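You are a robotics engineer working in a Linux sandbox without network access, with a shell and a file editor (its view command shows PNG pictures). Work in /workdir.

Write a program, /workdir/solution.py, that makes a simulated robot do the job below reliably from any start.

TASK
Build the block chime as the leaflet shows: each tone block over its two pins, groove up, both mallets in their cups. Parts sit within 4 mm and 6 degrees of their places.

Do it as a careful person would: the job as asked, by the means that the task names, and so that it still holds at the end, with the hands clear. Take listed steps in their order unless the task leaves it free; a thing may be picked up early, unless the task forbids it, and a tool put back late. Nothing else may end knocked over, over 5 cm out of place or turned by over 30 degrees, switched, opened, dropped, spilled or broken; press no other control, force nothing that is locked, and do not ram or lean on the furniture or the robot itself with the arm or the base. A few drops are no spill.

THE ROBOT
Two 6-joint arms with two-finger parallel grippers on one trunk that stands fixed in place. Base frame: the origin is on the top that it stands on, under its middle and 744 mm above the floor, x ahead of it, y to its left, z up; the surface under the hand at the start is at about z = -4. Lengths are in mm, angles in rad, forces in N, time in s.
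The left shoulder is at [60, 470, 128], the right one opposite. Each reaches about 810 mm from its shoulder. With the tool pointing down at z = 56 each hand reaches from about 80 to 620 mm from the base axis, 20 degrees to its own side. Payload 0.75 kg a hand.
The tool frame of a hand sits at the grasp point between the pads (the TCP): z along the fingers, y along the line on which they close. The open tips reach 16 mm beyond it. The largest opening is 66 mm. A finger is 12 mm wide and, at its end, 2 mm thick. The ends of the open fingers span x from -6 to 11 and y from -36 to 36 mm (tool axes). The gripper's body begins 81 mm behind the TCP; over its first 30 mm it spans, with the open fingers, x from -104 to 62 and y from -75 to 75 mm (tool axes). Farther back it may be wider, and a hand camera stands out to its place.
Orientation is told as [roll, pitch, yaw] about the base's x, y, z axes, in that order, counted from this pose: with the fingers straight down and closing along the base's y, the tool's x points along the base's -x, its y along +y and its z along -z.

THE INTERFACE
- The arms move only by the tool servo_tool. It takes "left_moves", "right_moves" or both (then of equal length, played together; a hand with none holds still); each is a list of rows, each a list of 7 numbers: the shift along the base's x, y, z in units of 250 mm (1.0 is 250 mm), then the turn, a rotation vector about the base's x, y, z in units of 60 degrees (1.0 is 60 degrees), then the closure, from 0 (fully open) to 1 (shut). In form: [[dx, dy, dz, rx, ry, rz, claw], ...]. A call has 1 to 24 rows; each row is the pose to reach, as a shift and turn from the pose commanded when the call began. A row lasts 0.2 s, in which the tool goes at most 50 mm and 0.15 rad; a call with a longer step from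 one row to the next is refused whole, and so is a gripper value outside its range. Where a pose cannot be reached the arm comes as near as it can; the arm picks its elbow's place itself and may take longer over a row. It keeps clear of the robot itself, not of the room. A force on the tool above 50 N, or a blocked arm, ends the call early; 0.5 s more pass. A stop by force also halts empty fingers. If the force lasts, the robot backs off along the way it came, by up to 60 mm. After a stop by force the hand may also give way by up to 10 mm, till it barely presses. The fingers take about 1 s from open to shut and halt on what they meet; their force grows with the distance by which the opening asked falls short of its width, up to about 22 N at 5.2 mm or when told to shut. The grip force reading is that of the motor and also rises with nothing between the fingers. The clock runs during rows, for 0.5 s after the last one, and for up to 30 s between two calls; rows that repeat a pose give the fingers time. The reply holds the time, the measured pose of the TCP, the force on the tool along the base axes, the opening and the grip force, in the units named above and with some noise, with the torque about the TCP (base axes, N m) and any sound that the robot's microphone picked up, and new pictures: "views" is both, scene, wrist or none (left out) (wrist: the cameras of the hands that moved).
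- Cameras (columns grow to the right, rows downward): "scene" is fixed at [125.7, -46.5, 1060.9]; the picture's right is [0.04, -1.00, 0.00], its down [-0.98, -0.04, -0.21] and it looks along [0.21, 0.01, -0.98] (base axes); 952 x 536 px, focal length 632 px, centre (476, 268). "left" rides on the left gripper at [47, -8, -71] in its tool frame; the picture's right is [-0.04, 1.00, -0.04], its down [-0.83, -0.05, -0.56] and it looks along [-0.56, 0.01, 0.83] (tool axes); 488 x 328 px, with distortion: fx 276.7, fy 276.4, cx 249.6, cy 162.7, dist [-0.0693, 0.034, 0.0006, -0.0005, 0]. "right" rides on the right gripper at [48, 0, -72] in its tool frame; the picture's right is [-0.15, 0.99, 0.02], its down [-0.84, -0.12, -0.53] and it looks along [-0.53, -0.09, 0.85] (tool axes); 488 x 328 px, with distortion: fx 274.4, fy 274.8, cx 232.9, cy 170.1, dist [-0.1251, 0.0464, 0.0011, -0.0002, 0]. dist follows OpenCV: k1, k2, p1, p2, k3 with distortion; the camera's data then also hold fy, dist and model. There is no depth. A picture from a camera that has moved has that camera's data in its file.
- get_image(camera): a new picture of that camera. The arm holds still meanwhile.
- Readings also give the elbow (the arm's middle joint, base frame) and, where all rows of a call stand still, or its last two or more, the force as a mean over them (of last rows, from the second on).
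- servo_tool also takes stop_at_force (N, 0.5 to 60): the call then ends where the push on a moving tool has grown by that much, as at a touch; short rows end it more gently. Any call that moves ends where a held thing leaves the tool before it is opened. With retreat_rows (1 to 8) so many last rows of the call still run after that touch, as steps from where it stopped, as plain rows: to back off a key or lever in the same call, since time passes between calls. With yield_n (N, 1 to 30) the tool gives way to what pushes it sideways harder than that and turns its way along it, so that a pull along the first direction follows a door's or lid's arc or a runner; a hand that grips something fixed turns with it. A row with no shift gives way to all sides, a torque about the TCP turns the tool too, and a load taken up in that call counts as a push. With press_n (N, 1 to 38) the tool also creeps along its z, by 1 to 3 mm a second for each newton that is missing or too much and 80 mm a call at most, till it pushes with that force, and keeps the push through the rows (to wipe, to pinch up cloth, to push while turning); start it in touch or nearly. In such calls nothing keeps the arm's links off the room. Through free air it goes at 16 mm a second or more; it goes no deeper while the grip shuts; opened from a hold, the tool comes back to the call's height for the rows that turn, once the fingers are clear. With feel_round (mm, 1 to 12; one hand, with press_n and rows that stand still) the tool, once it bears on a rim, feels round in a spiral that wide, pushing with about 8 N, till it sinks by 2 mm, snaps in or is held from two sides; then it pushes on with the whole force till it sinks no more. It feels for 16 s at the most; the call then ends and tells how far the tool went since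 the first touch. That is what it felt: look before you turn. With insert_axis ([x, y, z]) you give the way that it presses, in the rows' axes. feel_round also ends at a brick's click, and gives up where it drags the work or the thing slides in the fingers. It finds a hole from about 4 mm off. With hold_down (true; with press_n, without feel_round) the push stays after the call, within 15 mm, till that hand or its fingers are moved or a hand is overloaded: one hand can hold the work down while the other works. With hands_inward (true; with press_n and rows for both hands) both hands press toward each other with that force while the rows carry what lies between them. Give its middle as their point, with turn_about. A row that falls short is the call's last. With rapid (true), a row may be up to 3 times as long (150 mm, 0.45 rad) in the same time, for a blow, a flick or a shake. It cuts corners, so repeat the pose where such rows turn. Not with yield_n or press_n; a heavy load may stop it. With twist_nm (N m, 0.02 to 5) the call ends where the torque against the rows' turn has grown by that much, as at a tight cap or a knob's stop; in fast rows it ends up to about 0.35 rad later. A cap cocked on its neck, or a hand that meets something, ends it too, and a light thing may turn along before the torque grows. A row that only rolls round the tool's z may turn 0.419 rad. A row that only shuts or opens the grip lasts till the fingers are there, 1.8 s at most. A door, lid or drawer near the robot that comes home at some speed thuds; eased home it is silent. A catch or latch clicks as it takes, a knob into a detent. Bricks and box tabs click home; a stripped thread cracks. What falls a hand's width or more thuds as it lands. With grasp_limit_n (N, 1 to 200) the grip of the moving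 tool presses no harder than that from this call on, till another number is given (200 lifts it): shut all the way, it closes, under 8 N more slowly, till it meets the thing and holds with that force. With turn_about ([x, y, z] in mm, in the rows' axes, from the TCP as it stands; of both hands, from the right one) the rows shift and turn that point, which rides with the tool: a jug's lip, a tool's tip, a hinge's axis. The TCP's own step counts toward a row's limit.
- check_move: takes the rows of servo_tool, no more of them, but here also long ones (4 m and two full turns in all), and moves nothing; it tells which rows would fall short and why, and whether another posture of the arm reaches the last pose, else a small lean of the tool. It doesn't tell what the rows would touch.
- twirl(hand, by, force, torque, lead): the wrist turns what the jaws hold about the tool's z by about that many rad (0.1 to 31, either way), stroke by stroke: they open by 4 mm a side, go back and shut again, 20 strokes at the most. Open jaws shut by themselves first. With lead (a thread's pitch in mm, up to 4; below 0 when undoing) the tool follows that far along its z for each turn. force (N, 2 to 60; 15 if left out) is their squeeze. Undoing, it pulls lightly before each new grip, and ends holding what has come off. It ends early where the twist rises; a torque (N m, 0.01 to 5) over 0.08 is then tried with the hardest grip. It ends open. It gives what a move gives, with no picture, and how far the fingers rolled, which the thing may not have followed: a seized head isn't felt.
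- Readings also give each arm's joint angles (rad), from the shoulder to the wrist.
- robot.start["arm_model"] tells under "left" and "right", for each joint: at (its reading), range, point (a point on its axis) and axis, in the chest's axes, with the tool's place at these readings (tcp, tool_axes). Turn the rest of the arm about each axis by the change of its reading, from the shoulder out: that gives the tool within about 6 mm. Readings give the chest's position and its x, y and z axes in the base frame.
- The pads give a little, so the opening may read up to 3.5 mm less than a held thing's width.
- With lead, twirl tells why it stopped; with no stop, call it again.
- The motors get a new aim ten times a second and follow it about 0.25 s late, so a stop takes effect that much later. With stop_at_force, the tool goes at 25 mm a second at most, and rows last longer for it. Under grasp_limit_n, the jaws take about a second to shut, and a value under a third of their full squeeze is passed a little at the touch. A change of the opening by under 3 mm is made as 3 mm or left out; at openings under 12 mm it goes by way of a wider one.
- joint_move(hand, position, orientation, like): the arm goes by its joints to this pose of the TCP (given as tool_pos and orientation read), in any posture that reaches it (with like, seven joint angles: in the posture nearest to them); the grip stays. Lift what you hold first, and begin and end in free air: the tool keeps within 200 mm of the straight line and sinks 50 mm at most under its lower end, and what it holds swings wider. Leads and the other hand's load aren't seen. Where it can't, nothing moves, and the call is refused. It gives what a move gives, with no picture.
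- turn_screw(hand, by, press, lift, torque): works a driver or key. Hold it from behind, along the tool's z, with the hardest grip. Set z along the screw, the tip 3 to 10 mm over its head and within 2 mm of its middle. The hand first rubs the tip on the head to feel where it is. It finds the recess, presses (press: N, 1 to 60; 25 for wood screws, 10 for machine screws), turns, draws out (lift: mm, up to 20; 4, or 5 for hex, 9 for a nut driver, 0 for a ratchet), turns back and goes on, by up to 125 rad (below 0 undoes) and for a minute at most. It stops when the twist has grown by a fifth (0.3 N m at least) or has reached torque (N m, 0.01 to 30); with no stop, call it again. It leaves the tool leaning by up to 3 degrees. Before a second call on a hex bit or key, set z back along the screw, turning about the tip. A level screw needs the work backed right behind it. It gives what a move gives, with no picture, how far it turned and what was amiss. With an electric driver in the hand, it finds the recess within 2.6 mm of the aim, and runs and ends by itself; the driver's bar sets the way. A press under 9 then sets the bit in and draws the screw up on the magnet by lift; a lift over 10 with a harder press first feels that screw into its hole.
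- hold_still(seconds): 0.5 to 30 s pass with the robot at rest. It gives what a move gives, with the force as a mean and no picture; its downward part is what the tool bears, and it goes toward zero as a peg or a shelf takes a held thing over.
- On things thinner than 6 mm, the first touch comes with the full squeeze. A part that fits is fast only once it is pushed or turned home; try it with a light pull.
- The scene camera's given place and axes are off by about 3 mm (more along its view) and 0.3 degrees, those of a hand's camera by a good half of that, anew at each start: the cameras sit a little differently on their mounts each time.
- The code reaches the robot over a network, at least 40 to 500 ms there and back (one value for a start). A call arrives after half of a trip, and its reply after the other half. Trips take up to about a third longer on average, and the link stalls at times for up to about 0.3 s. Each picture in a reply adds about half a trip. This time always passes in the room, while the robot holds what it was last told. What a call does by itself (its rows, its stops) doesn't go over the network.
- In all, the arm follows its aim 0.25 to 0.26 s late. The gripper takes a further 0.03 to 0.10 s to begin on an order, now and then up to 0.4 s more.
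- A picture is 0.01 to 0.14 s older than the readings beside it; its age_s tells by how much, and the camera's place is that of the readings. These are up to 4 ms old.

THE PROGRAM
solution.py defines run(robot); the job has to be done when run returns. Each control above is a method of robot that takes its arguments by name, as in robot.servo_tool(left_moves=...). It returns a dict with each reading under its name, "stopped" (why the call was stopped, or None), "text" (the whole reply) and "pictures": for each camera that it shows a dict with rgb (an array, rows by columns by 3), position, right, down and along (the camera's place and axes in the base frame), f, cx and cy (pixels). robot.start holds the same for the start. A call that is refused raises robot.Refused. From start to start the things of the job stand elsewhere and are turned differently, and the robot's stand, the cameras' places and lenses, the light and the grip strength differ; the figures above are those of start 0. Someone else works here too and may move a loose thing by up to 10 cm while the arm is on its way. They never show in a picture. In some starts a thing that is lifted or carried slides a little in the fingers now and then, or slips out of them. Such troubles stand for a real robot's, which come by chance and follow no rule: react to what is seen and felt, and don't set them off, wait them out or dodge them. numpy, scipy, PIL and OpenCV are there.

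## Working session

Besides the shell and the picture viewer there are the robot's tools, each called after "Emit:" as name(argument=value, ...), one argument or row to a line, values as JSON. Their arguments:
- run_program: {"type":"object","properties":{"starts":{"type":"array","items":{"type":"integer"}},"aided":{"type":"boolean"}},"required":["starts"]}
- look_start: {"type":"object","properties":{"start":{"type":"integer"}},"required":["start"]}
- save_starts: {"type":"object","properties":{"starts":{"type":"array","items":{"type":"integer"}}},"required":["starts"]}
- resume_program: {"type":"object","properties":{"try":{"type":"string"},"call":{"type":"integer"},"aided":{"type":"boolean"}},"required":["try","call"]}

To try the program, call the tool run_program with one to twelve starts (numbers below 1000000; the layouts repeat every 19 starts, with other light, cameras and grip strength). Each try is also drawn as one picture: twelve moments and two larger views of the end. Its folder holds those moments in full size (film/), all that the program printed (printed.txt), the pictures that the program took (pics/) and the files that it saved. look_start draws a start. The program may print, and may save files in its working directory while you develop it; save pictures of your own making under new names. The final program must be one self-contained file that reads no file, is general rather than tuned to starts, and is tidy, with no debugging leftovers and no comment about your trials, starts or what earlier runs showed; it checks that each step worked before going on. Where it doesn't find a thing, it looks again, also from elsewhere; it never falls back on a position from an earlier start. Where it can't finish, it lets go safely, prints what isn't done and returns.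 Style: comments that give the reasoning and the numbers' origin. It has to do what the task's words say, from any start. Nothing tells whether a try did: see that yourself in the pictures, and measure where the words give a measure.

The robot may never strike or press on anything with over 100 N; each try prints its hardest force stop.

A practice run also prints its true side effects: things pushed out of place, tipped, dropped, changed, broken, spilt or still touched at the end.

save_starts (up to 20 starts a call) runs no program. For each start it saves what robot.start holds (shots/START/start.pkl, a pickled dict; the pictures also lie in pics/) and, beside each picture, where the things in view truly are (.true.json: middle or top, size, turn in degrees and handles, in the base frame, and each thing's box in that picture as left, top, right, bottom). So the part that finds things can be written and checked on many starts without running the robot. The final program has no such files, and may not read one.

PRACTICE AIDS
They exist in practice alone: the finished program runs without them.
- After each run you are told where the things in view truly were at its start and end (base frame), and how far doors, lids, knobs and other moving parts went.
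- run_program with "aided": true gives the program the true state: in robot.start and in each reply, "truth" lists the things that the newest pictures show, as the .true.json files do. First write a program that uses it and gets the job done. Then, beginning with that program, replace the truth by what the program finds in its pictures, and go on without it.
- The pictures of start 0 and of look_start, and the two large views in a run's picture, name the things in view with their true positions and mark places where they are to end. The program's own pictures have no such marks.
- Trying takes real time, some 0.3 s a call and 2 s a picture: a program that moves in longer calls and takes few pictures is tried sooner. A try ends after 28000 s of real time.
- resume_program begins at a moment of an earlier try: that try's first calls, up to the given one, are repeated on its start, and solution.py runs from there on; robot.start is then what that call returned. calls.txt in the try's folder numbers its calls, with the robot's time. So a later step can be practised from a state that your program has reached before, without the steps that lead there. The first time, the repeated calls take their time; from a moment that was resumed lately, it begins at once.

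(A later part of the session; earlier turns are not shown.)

View /workdir/v/a.png

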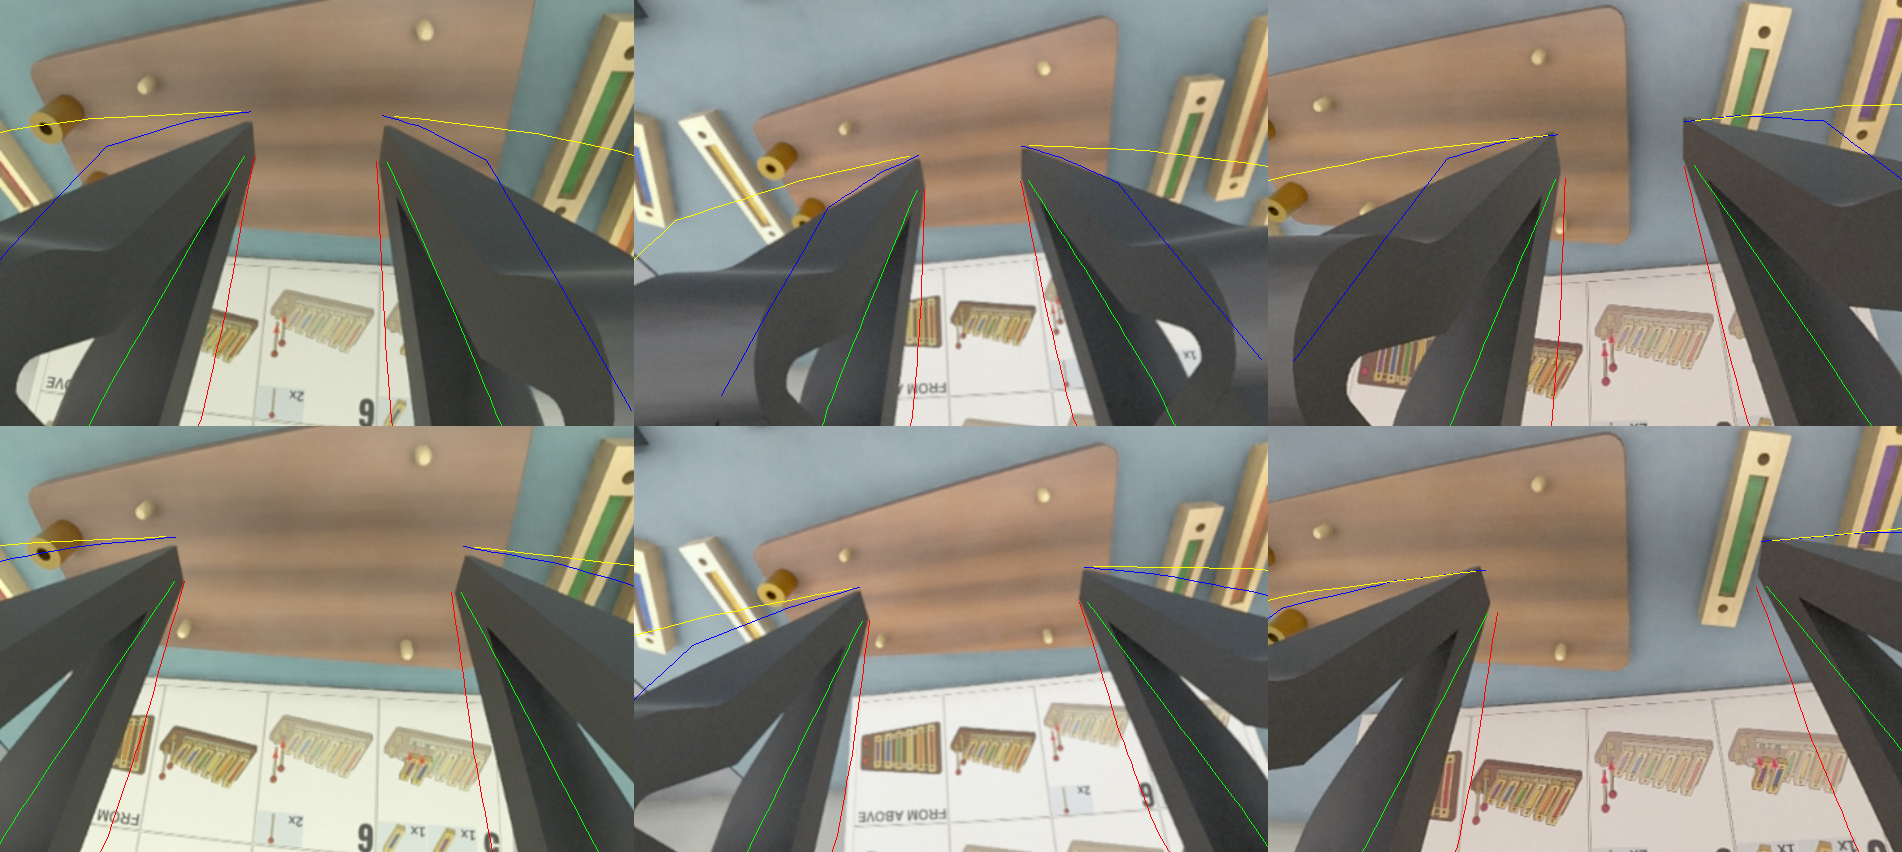

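View /workdir/v/b.png

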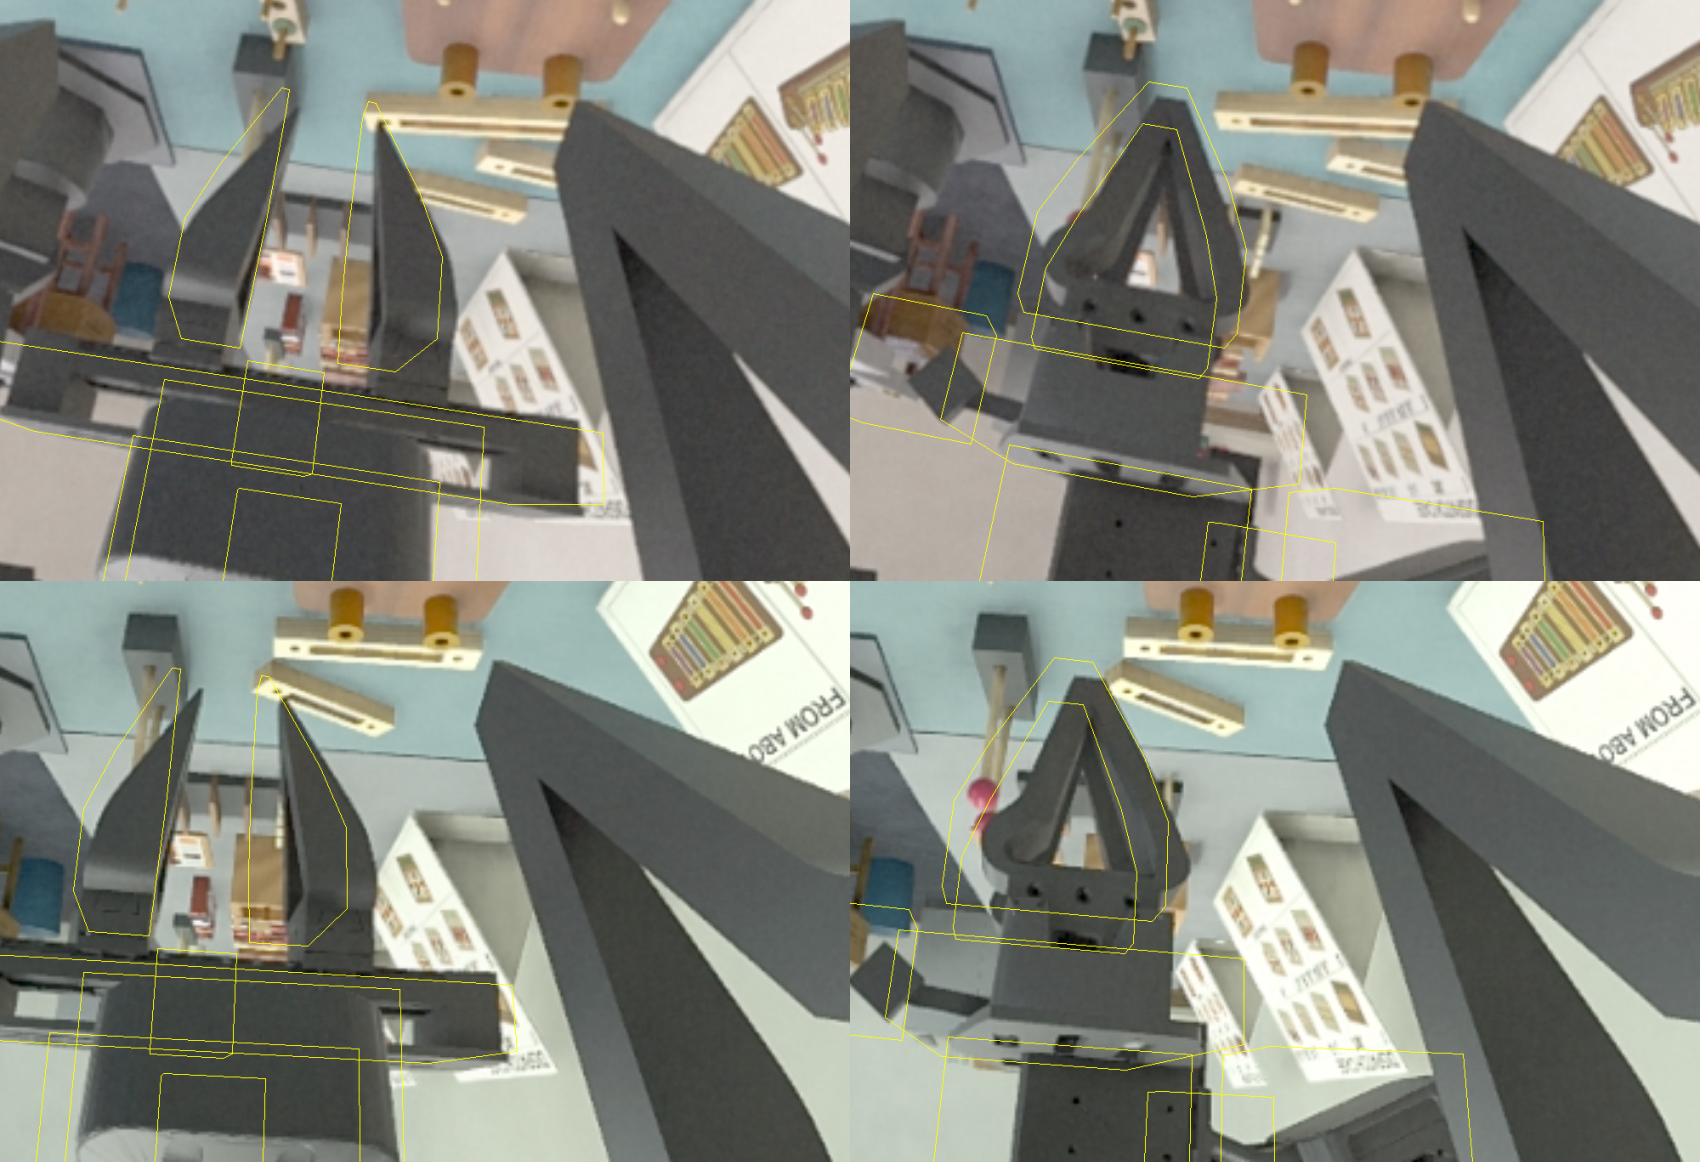

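```bash
cd /workdir && ls && cat geo.py && cat kin.py && cat lib0.py mont.py
```

```text
cal1.py
cal2.py
cal3.py
cal4.py
exp2_base.py
exp_base.py
fr1.py
fr2.py
fr3.py
geo.py
gr1.py
kin.py
lib0.py
mont.py
pics
plot.py
runs
shots
solution.py
start0
v
import numpy as np, cv2
from scipy.spatial.transform import Rotation as Rot
import os;GAM=float(os.environ.get('GAM',1))
R0=np.diag([-1.,1.,-1.])
def rv(w): return Rot.from_rotvec(w).as_matrix()
def rz(a): return rv([0,0,a])
def mk(R,p):
    T=np.eye(4);T[:3,:3]=R;T[:3,3]=p;return T
inv=np.linalg.inv
def ap(T,P): return P@T[:3,:3].T+T[:3,3]
def toolT(l,h): return mk(Rot.from_euler('xyz',l[h+'_orientation']).as_matrix()@R0,l[h+'_tool_pos'])
def camT(p):
    return mk(Rot.from_matrix(np.array([p['right'],p['down'],p['along']]).T).as_matrix(),p['position'])
D=dict(bl=82.5,bstep=5,bw=13.1,bh=17.5,bhole=15,bhr=3.5,gend=24.7,gw=6.15,
       rl=117.9,rw=10.05,rh=20,fr=7.75,fh=2.1,pr=2.35,ph=43,pitch=40.31,rhr=4.65,rhx=80.62,
       u0=-149.7,u1=149.7,v0=91.6,v1=61.8,th=14.8,d0u=-95,d0v=65,d1u=65,d1v=45,dr=3.8,dh=29,dtr=3,cu=131,cv=30,cr=11,chr=4.25,ch=43.5)
MAT=dict(top=(215,180,120),side=(130,110,70),table=(100,135,145),board=(120,78,48),boardside=(40,26,18),felt=(45,90,55),
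         brass=(140,100,20),hole=(60,45,28),dowel=(165,140,85),cuptop=(160,125,30),cupside=(85,50,8),dark=(20,12,6),groove=(85,65,45))
MI={k:i for i,k in enumerate(MAT)}
LOGM=np.log(np.array(list(MAT.values()),float)+10)
class M:
    def __init__(s): s.P=[];s.T=[];s.N=[];s.m=[];s.sol=[];s.tag=[]
    def add(s,P,T,N,a,b,tag):
        P=np.array(P,float);s.P.append(P);s.T.append(np.broadcast_to(T,P.shape));s.N.append(np.broadcast_to(N,P.shape));s.m.append(np.tile([MI[a],MI[b]],(len(P),1)));s.tag+=[tag]*len(P)
    def line(s,A,B,N,a,b,n,tag):
        A=np.array(A,float);B=np.array(B,float);t=(np.arange(n)+1)/(n+1)
        s.add(A+t[:,None]*(B-A),(B-A)/np.linalg.norm(B-A),np.array(N,float),a,b,tag)
    def circ(s,c,r,a,b,n,tag,a0=0,a1=2*np.pi):
        t=a0+(np.arange(n)+.5)/n*(a1-a0);N=np.c_[np.cos(t),np.sin(t),0*t]
        s.add(np.array(c)+r*N,np.c_[-np.sin(t),np.cos(t),0*t],N,a,b,tag)
    def sil(s,eye,c,r,z0,z1,a,b,n,tag):
        d=eye[:2]-c;t=np.arctan2(d[1],d[0]);o=np.arccos(min(1,r/np.hypot(*d)))
        for k in(-1,1):
            N=np.array([np.cos(t+k*o),np.sin(t+k*o),0]);q=np.array(c)+r*N[:2]
            s.line([*q,z0],[*q,z1],N,a,b,n,tag)
    def prism(s,eye,poly,h,top,side,ns,tag,trim=0):
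        poly=np.array(poly,float);pl=[[0,0,1,h],[0,0,-1,0]]
        for i in range(len(poly)):
            A,B=poly[i],poly[(i+1)%len(poly)];t=(B-A)/np.linalg.norm(B-A);N=np.array([t[1],-t[0],0])
            pl.append([*N,N[:2]@A]);A=A+trim*t;B=B-trim*t
            front=(eye[:2]-A)@N[:2]>0
            s.line([*A,h],[*B,h],N,top,side if front else 'table',ns[i%2],tag+('F' if front else 'B'))
            s.line([*A,0],[*B,0],N,side,'table',ns[i%2],tag+'bot')
        s.sol.append((np.array(pl),top,side))
    def cyl(s,c,r,z0,z1,top,side):
        t=np.arange(12)*np.pi/6;N=np.c_[np.cos(t),np.sin(t),0*t]
        s.sol.append((np.vstack([[[0,0,1,z1],[0,0,-1,-z0]],np.c_[N,N[:,:2]@np.array(c)+r*.98]]),top,side))
    def done(s):
        s.P,s.T,s.N,s.m=[np.vstack(x) for x in(s.P,s.T,s.N,s.m)];s.tag=np.array(s.tag);return s
def rect(a,b): return [(-a,-b),(a,-b),(a,b),(-a,b)]
def model(kind,eye,D=D):
    m=M();g=type('g',(),D)
    if kind=='base':
        m.prism(eye,[(g.u0,-g.v0),(g.u1,-g.v1),(g.u1,g.v1),(g.u0,g.v0)],g.th,'board','boardside',(40,22),'board',12)
        for k in(-1,1):
            for c in((g.d0u,k*g.d0v),(g.d1u,k*g.d1v)):
                t=np.arctan2(eye[1]-c[1],eye[0]-c[0])
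                m.sil(eye,c,g.dr,g.th,g.dh-4,'dowel','board',3,'dsil');m.cyl(c,g.dr,g.th,g.dh-4,'dowel','dowel');m.cyl(c,g.dtr,g.th,g.dh,'dowel','dowel')
                m.circ([*c,g.dh],g.dtr,'dowel','board',3,'dtop',t+2.3,t+2*np.pi-2.3)
                m.circ([*c,g.th],g.dr,'dowel','board',4,'dbot',t-1.4,t+1.4)
            c=(g.cu,k*g.cv);m.cyl(c,g.cr,g.th,g.ch,'cuptop','cupside')
            m.circ([*c,g.ch],g.cr,'cuptop','cupside',16,'cup');m.circ([*c,g.ch],g.chr,'dark','cuptop',12,'cuphole')
    elif kind=='rail':
        m.prism(eye,rect(g.rl,g.rw),g.rh,'top','side',(36,4),'rail')
        for i in range(6):
            c=((i-2.5)*g.pitch,0);t=np.arctan2(eye[1]-c[1],eye[0]-c[0])
            m.circ([*c,g.rh],g.fr,'felt','top',7,'feltF',t-1.57,t+1.57);m.circ([*c,g.rh+g.fh],g.fr,'felt','top',7,'feltB',t+1.57,t+4.71)
            m.cyl(c,g.fr,g.rh,g.rh+g.fh,'felt','felt');m.cyl(c,g.pr,g.rh,g.ph-1.5,'brass','brass')
            m.sil(eye,c,g.pr,g.rh+g.fh,g.ph-2,'brass','felt',4,'pin')
            m.circ([*c,g.ph],1.5,'brass','top',1,'pintop',t+3,t+2*np.pi-3)
        for k in(-1,1): m.circ([k*g.rhx,0,g.rh],g.rhr,'hole','top',12,'rhole')
    else:
        a=g.bl-g.bstep*kind
        m.prism(eye,rect(a,g.bw),g.bh,'top','side',(24,5),'blk')
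        for k in(-1,1):
            m.circ([k*(a-g.bhole),0,g.bh],g.bhr,'hole','top',12,'bhole');e=a-g.gend
            m.line([-e,k*g.gw,g.bh],[e,k*g.gw,g.bh],[0,k,0],'groove','top',16,'gside')
            m.line([k*e,-g.gw,g.bh],[k*e,g.gw,g.bh],[k,0,0],'groove','top',3,'gend')
    return m.done()
def cast(sol,eye,dirs):
    "distance along dirs (in units of dirs) and material"
    best=np.full(len(dirs),np.inf);mat=np.full(len(dirs),MI['table'])
    for pl,top,side in sol:
        den=dirs@pl[:,:3].T;num=pl[:,3]-pl[:,:3]@eye
        den=np.where(abs(den)<1e-9,1e-9,den);t=num/den
        tin=np.where(den<0,t,-np.inf);k=tin.argmax(1);tin=tin.max(1);tout=np.where(den>0,t,np.inf).min(1)
        hit=(tin<tout)&(tin>0)&(tin<best);best[hit]=tin[hit];mat[hit]=np.where(k[hit]==0,MI[top],MI[side])
    return best,mat
class Pic:
    def __init__(s,p,hand):
        s.rgb=p['rgb'];s.im=p['rgb'].astype(np.float32);s.T=camT(p);s.Tr=s.T.copy()
        s.f=np.array([p['f'],p.get('fy',p['f'])]);s.c=np.array([p['cx'],p['cy']])-0.5;s.dist=np.array(p.get('dist',np.zeros(5)),float)
        s.K=np.array([[s.f[0],0,s.c[0]],[0,s.f[1],s.c[1]],[0,0,1]])
        b=cv2.GaussianBlur(s.im,(0,0),1.2);mx=b.max(2);mn=b.min(2)
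        dark=((mx<80)&(mx-mn<16)).astype(np.uint8)
        dark=cv2.morphologyEx(dark,cv2.MORPH_OPEN,np.ones((7,7),np.uint8))
        n,lab,st,_=cv2.connectedComponentsWithStats(dark)
        s.mask=cv2.dilate(np.isin(lab,[i for i in range(1,n) if st[i,4]>3000]).astype(np.uint8),np.ones((11,11),np.uint8))>0
    def proj(s,X):
        x=X[:,:2]/np.maximum(X[:,2:],1e-3);r2=np.minimum((x**2).sum(1),2);k1,k2,p1,p2,_=s.dist
        u,v=x.T;k=1+k1*r2+k2*r2*r2
        return np.c_[u*k+2*p1*u*v+p2*(r2+2*u*u),v*k+p1*(r2+2*v*v)+2*p2*u*v]*s.f+s.c
    def ray(s,px):
        x=cv2.undistortPointsIter(px.reshape(-1,1,2).astype(float),s.K,s.dist,None,None,(3,20,1e-4)).reshape(-1,2);return np.c_[x,np.ones(len(x))]
def measure(pic,objs,sc,R,D=D,which=None):
    "objs: list of (kind,T). returns per object dict"
    ms=[];H,W=pic.mask.shape
    for kind,T in objs:
        Tco=inv(pic.T)@T;eye=inv(Tco)[:3,3]/sc;ms.append((model(kind,eye,D),Tco,eye))
    def hit(dirs):
        best=np.full(len(dirs),np.inf);mat=np.full(len(dirs),MI['table'])
        for m,Tco,eye in ms:
            t,k=cast(m.sol,eye,dirs@Tco[:3,:3]/sc);u=t<best;best[u]=t[u];mat[u]=k[u]
        return best,mat
    out=[]
    for j,(m,Tco,eye) in enumerate(ms):
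        if which is not None and j not in which: continue
        X=ap(Tco,m.P*sc);px=pic.proj(X)
        idx=np.flatnonzero((X[:,2]>20)&(px[:,0]>3)&(px[:,0]<W-4)&(px[:,1]>3)&(px[:,1]<H-4))
        idx=idx[~pic.mask[px[idx,1].round().astype(int),px[idx,0].round().astype(int)]]
        if len(idx)<3: continue
        t,_=hit(X[idx]);idx=idx[(1-t)*np.linalg.norm(X[idx],axis=1)<1.0]
        if len(idx)<3: continue
        X=X[idx];px=px[idx]
        tg=pic.proj(X+0.1*m.T[idx]@Tco[:3,:3].T)-px;tg/=np.linalg.norm(tg,axis=1)[:,None]+1e-12
        n=np.c_[tg[:,1],-tg[:,0]];n*=np.sign(((pic.proj(X+0.1*m.N[idx]@Tco[:3,:3].T)-px)*n).sum(1))[:,None]
        mats=[hit(pic.ray(px+o*n))[1] for o in(-2.0,-.7,.7,2.0)]
        painted=np.isin(m.m[idx,0],[MI['hole'],MI['dark'],MI['groove']])
        a=np.where(painted,m.m[idx,0],mats[1]);b=mats[2]
        ok=(mats[0]==mats[1])&(mats[2]==mats[3])&(a!=b)&(~painted|((mats[1]==m.m[idx,1])&(mats[2]==m.m[idx,1])))
        d=LOGM[b]-LOGM[a];w=d-0.75*d.mean(1,keepdims=True);w/=(w*d).sum(1,keepdims=True)+1e-9
        off=np.arange(-R-3,R+3.01,.5);prof=0
        for o in(-.8,0,.8):
            q=(px[:,None]+off[None,:,None]*n[:,None]+o*tg[:,None]).astype(np.float32)
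            prof=prof+cv2.remap(pic.im,q[...,0],q[...,1],cv2.INTER_LINEAR,borderMode=cv2.BORDER_REPLICATE)/3
        lp=np.log(prof+10);resp=((lp[:,6:]-lp[:,:-6])*w[:,None]).sum(2)
        g=np.linalg.norm(prof[:,5:-1]+prof[:,4:-2]-prof[:,2:-4]-prof[:,1:-5],axis=2)/2;o=off[3:-3]
        q=(px[:,None]+o[None,:,None]*n[:,None]).round().astype(int);blocked=pic.mask[q[...,1].clip(0,H-1),q[...,0].clip(0,W-1)]
        peak=(g>=np.roll(g,1,1))&(g>np.roll(g,-1,1))&(abs(o)<=R)&(g>10)&(resp>0.25)&~blocked
        score=np.where(peak,np.minimum(resp,.8)*(1-.5*abs(o)/R),0);k=score.argmax(1);r=np.arange(len(k));found=ok&(score[r,k]>0)
        prof=255*(prof/255)**GAM;g=np.linalg.norm(prof[:,5:-1]+prof[:,4:-2]-prof[:,2:-4]-prof[:,1:-5],axis=2)/2
        k=k.clip(3,len(o)-4);k=k+np.argmax([g[r,k-1],g[r,k],g[r,k+1]],0)-1;g0,g1,g2=g[r,k-2],g[r,k],g[r,k+2]
        sh=o[k]+np.clip(.5*(g0-g2)/np.minimum(g0-2*g1+g2,-1e-6),-.5,.5)
        q=px+sh[:,None]*n;r0=pic.ray(q);pl=np.cross(r0,pic.ray(q+tg)-r0);pl*=pic.f[0]/np.linalg.norm(pl[:,:2],axis=1)[:,None]
        pl*=np.sign((pl[:,:2]*n).sum(1))[:,None]
        out.append(dict(j=j,idx=idx[found],P=m.P[idx[found]],pl=pl[found],q=q[found],px=px[ok],eye=eye,n=ok.sum(),tag=m.tag[idx[found]],sh=sh[found]))
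    return out
def resid(e,Tco,sc):
    X=ap(Tco,e['P']*sc);return (X*e['pl']).sum(1)/X[:,2],X
def fitcam(pic,objs,sc,Rs=(25,16,10,6,4,3),D=D,sig=(8,.08),T0=None):
    T0=pic.T.copy() if T0 is None else T0
    for R in Rs:
        es=measure(pic,objs,sc,R,D)
        if not es: return [],None
        for it in range(6):
            rs=[];Js=[]
            for e in es:
                r,X=resid(e,inv(pic.T)@objs[e['j']][1],sc);g=e['pl']/X[:,2:];rs.append(r);Js.append(np.c_[-g,-np.cross(X,g)])
            r=np.concatenate(rs);J=np.vstack(Js);c=max(.5,R/2/1.35**it);w=1/(1+(r/c)**2)**2/c**2/4
            E=inv(T0)@pic.T;x=np.r_[E[:3,3],Rot.from_matrix(E[:3,:3]).as_rotvec()];Pi=1/np.repeat(sig,3)**2
            Hh=J.T@(J*w[:,None]);dx=-np.linalg.solve(Hh+np.diag(Pi),J.T@(w*r)+Pi*x)
            pic.T=pic.T@mk(rv(dx[3:]),dx[:3])
    pic.q=((abs(r)<1).sum(),sum(e['n'] for e in es),np.median(abs(r)) if len(r) else 9);pic.H=Hh
    return es,r
def draw(pic,es,k=2):
    im=cv2.resize(pic.rgb,None,fx=k,fy=k,interpolation=cv2.INTER_CUBIC)
    for e in es:
        for p in e['px']: cv2.circle(im,tuple((((p+.5)*k-.5)*16).astype(int)),20,(255,0,0),-1,cv2.LINE_AA,4)
        for p in e['q']: cv2.circle(im,tuple((((p+.5)*k-.5)*16).astype(int)),12,(0,255,0),-1,cv2.LINE_AA,4)
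    return im
COL=['red','orange','yellow','green','blue','purple']
def objs_from_truth(tr):
    o=[]
    for t in tr:
        n=t['name'];k='base' if n=='chime base' else 'rail' if n=='pinned rail' else COL.index(n.split()[0]) if 'tone block' in n else None
        if k is None: continue
        T=mk(rz(np.radians(t['yaw'])),[*t['centre'][:2],t['foot_top_z'][0]])
        if not any(kk==k and np.linalg.norm(TT[:3,3]-T[:3,3])<5 for kk,TT in o): o.append((k,T))
    return o
from geo import *
JI=[0,1,3,4,5,6]
class Kin:
    def __init__(s,start,h):
        m=start['arm_model'][h];C=mk(np.array(start['chest axes']).T,start['chest position'])
        C=mk(np.eye(3),np.round(start['chest position']))
        s.q0=np.array(m['at'])[JI];s.pt=ap(C,np.array(m['point'])[JI]);a=np.array(m['axis'])[JI];s.ax=a/np.linalg.norm(a,axis=1)[:,None]
        s.T0=C@mk(Rot.from_matrix(np.array(m['tool_axes']).T).as_matrix(),m['tcp']);s.rng=np.array(m['range'])[JI]
    def fk(s,q):
        T=np.eye(4);A=[];P=[];Rs=rv(s.ax*(q-s.q0)[:,None])
        for a,p,R in zip(s.ax,s.pt,Rs):
            A.append(T[:3,:3]@a);P.append(ap(T,p));T=T@mk(R,p-R@p)
        T=T@s.T0;A=np.array(A);P=np.array(P);s.A=A;s.P=P
        return T,np.c_[np.cross(A,T[:3,3]-P),A].T
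    def ik(s,Tg,q):
        q=np.array(q,float)
        for i in range(20):
            T,J=s.fk(q);d=np.linalg.solve(J,diff(Tg,T));q+=d/max(1,abs(d).max()/.4)
            if abs(d).max()<1e-6:break
        return q
def diff(A,B): return np.r_[A[:3,3]-B[:3,3],Rot.from_matrix(A[:3,:3]@B[:3,:3].T).as_rotvec()]
import pickle,json,numpy as np,cv2
from PIL import Image
def load(s): return pickle.load(open(f'/workdir/shots/{s}/start.pkl','rb'))
def truth(s):
    out=[]
    for c in ('scene','left','right'):
        for t in json.load(open(f'/workdir/shots/{s}/pics/000_{c}.true.json'))['things']:
            if not any(t['name']==o['name'] and t.get('centre')==o.get('centre') for o in out): out.append(t)
    return out
S=[0]+list(range(2,20))
import sys,pickle,numpy as np,cv2
from PIL import Image
def mont(ims,cols,path,scale=1,tags=None):
    o=[]
    for i,im in enumerate(ims):
        im=cv2.resize(np.ascontiguousarray(im),None,fx=scale,fy=scale,interpolation=cv2.INTER_CUBIC if scale>1 else cv2.INTER_AREA)
        if tags: cv2.putText(im,str(tags[i]),(5,18),0,0.55,(255,255,0),1,cv2.LINE_AA)
        o.append(im)
    H=max(i.shape[0] for i in o);W=max(i.shape[1] for i in o)
    o=[np.pad(i,((0,H-i.shape[0]),(0,W-i.shape[1]),(0,0))) for i in o]
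    while len(o)%cols:o.append(o[0]*0)
    Image.fromarray(np.vstack([np.hstack(o[i:i+cols]) for i in range(0,len(o),cols)])).save(path)
```

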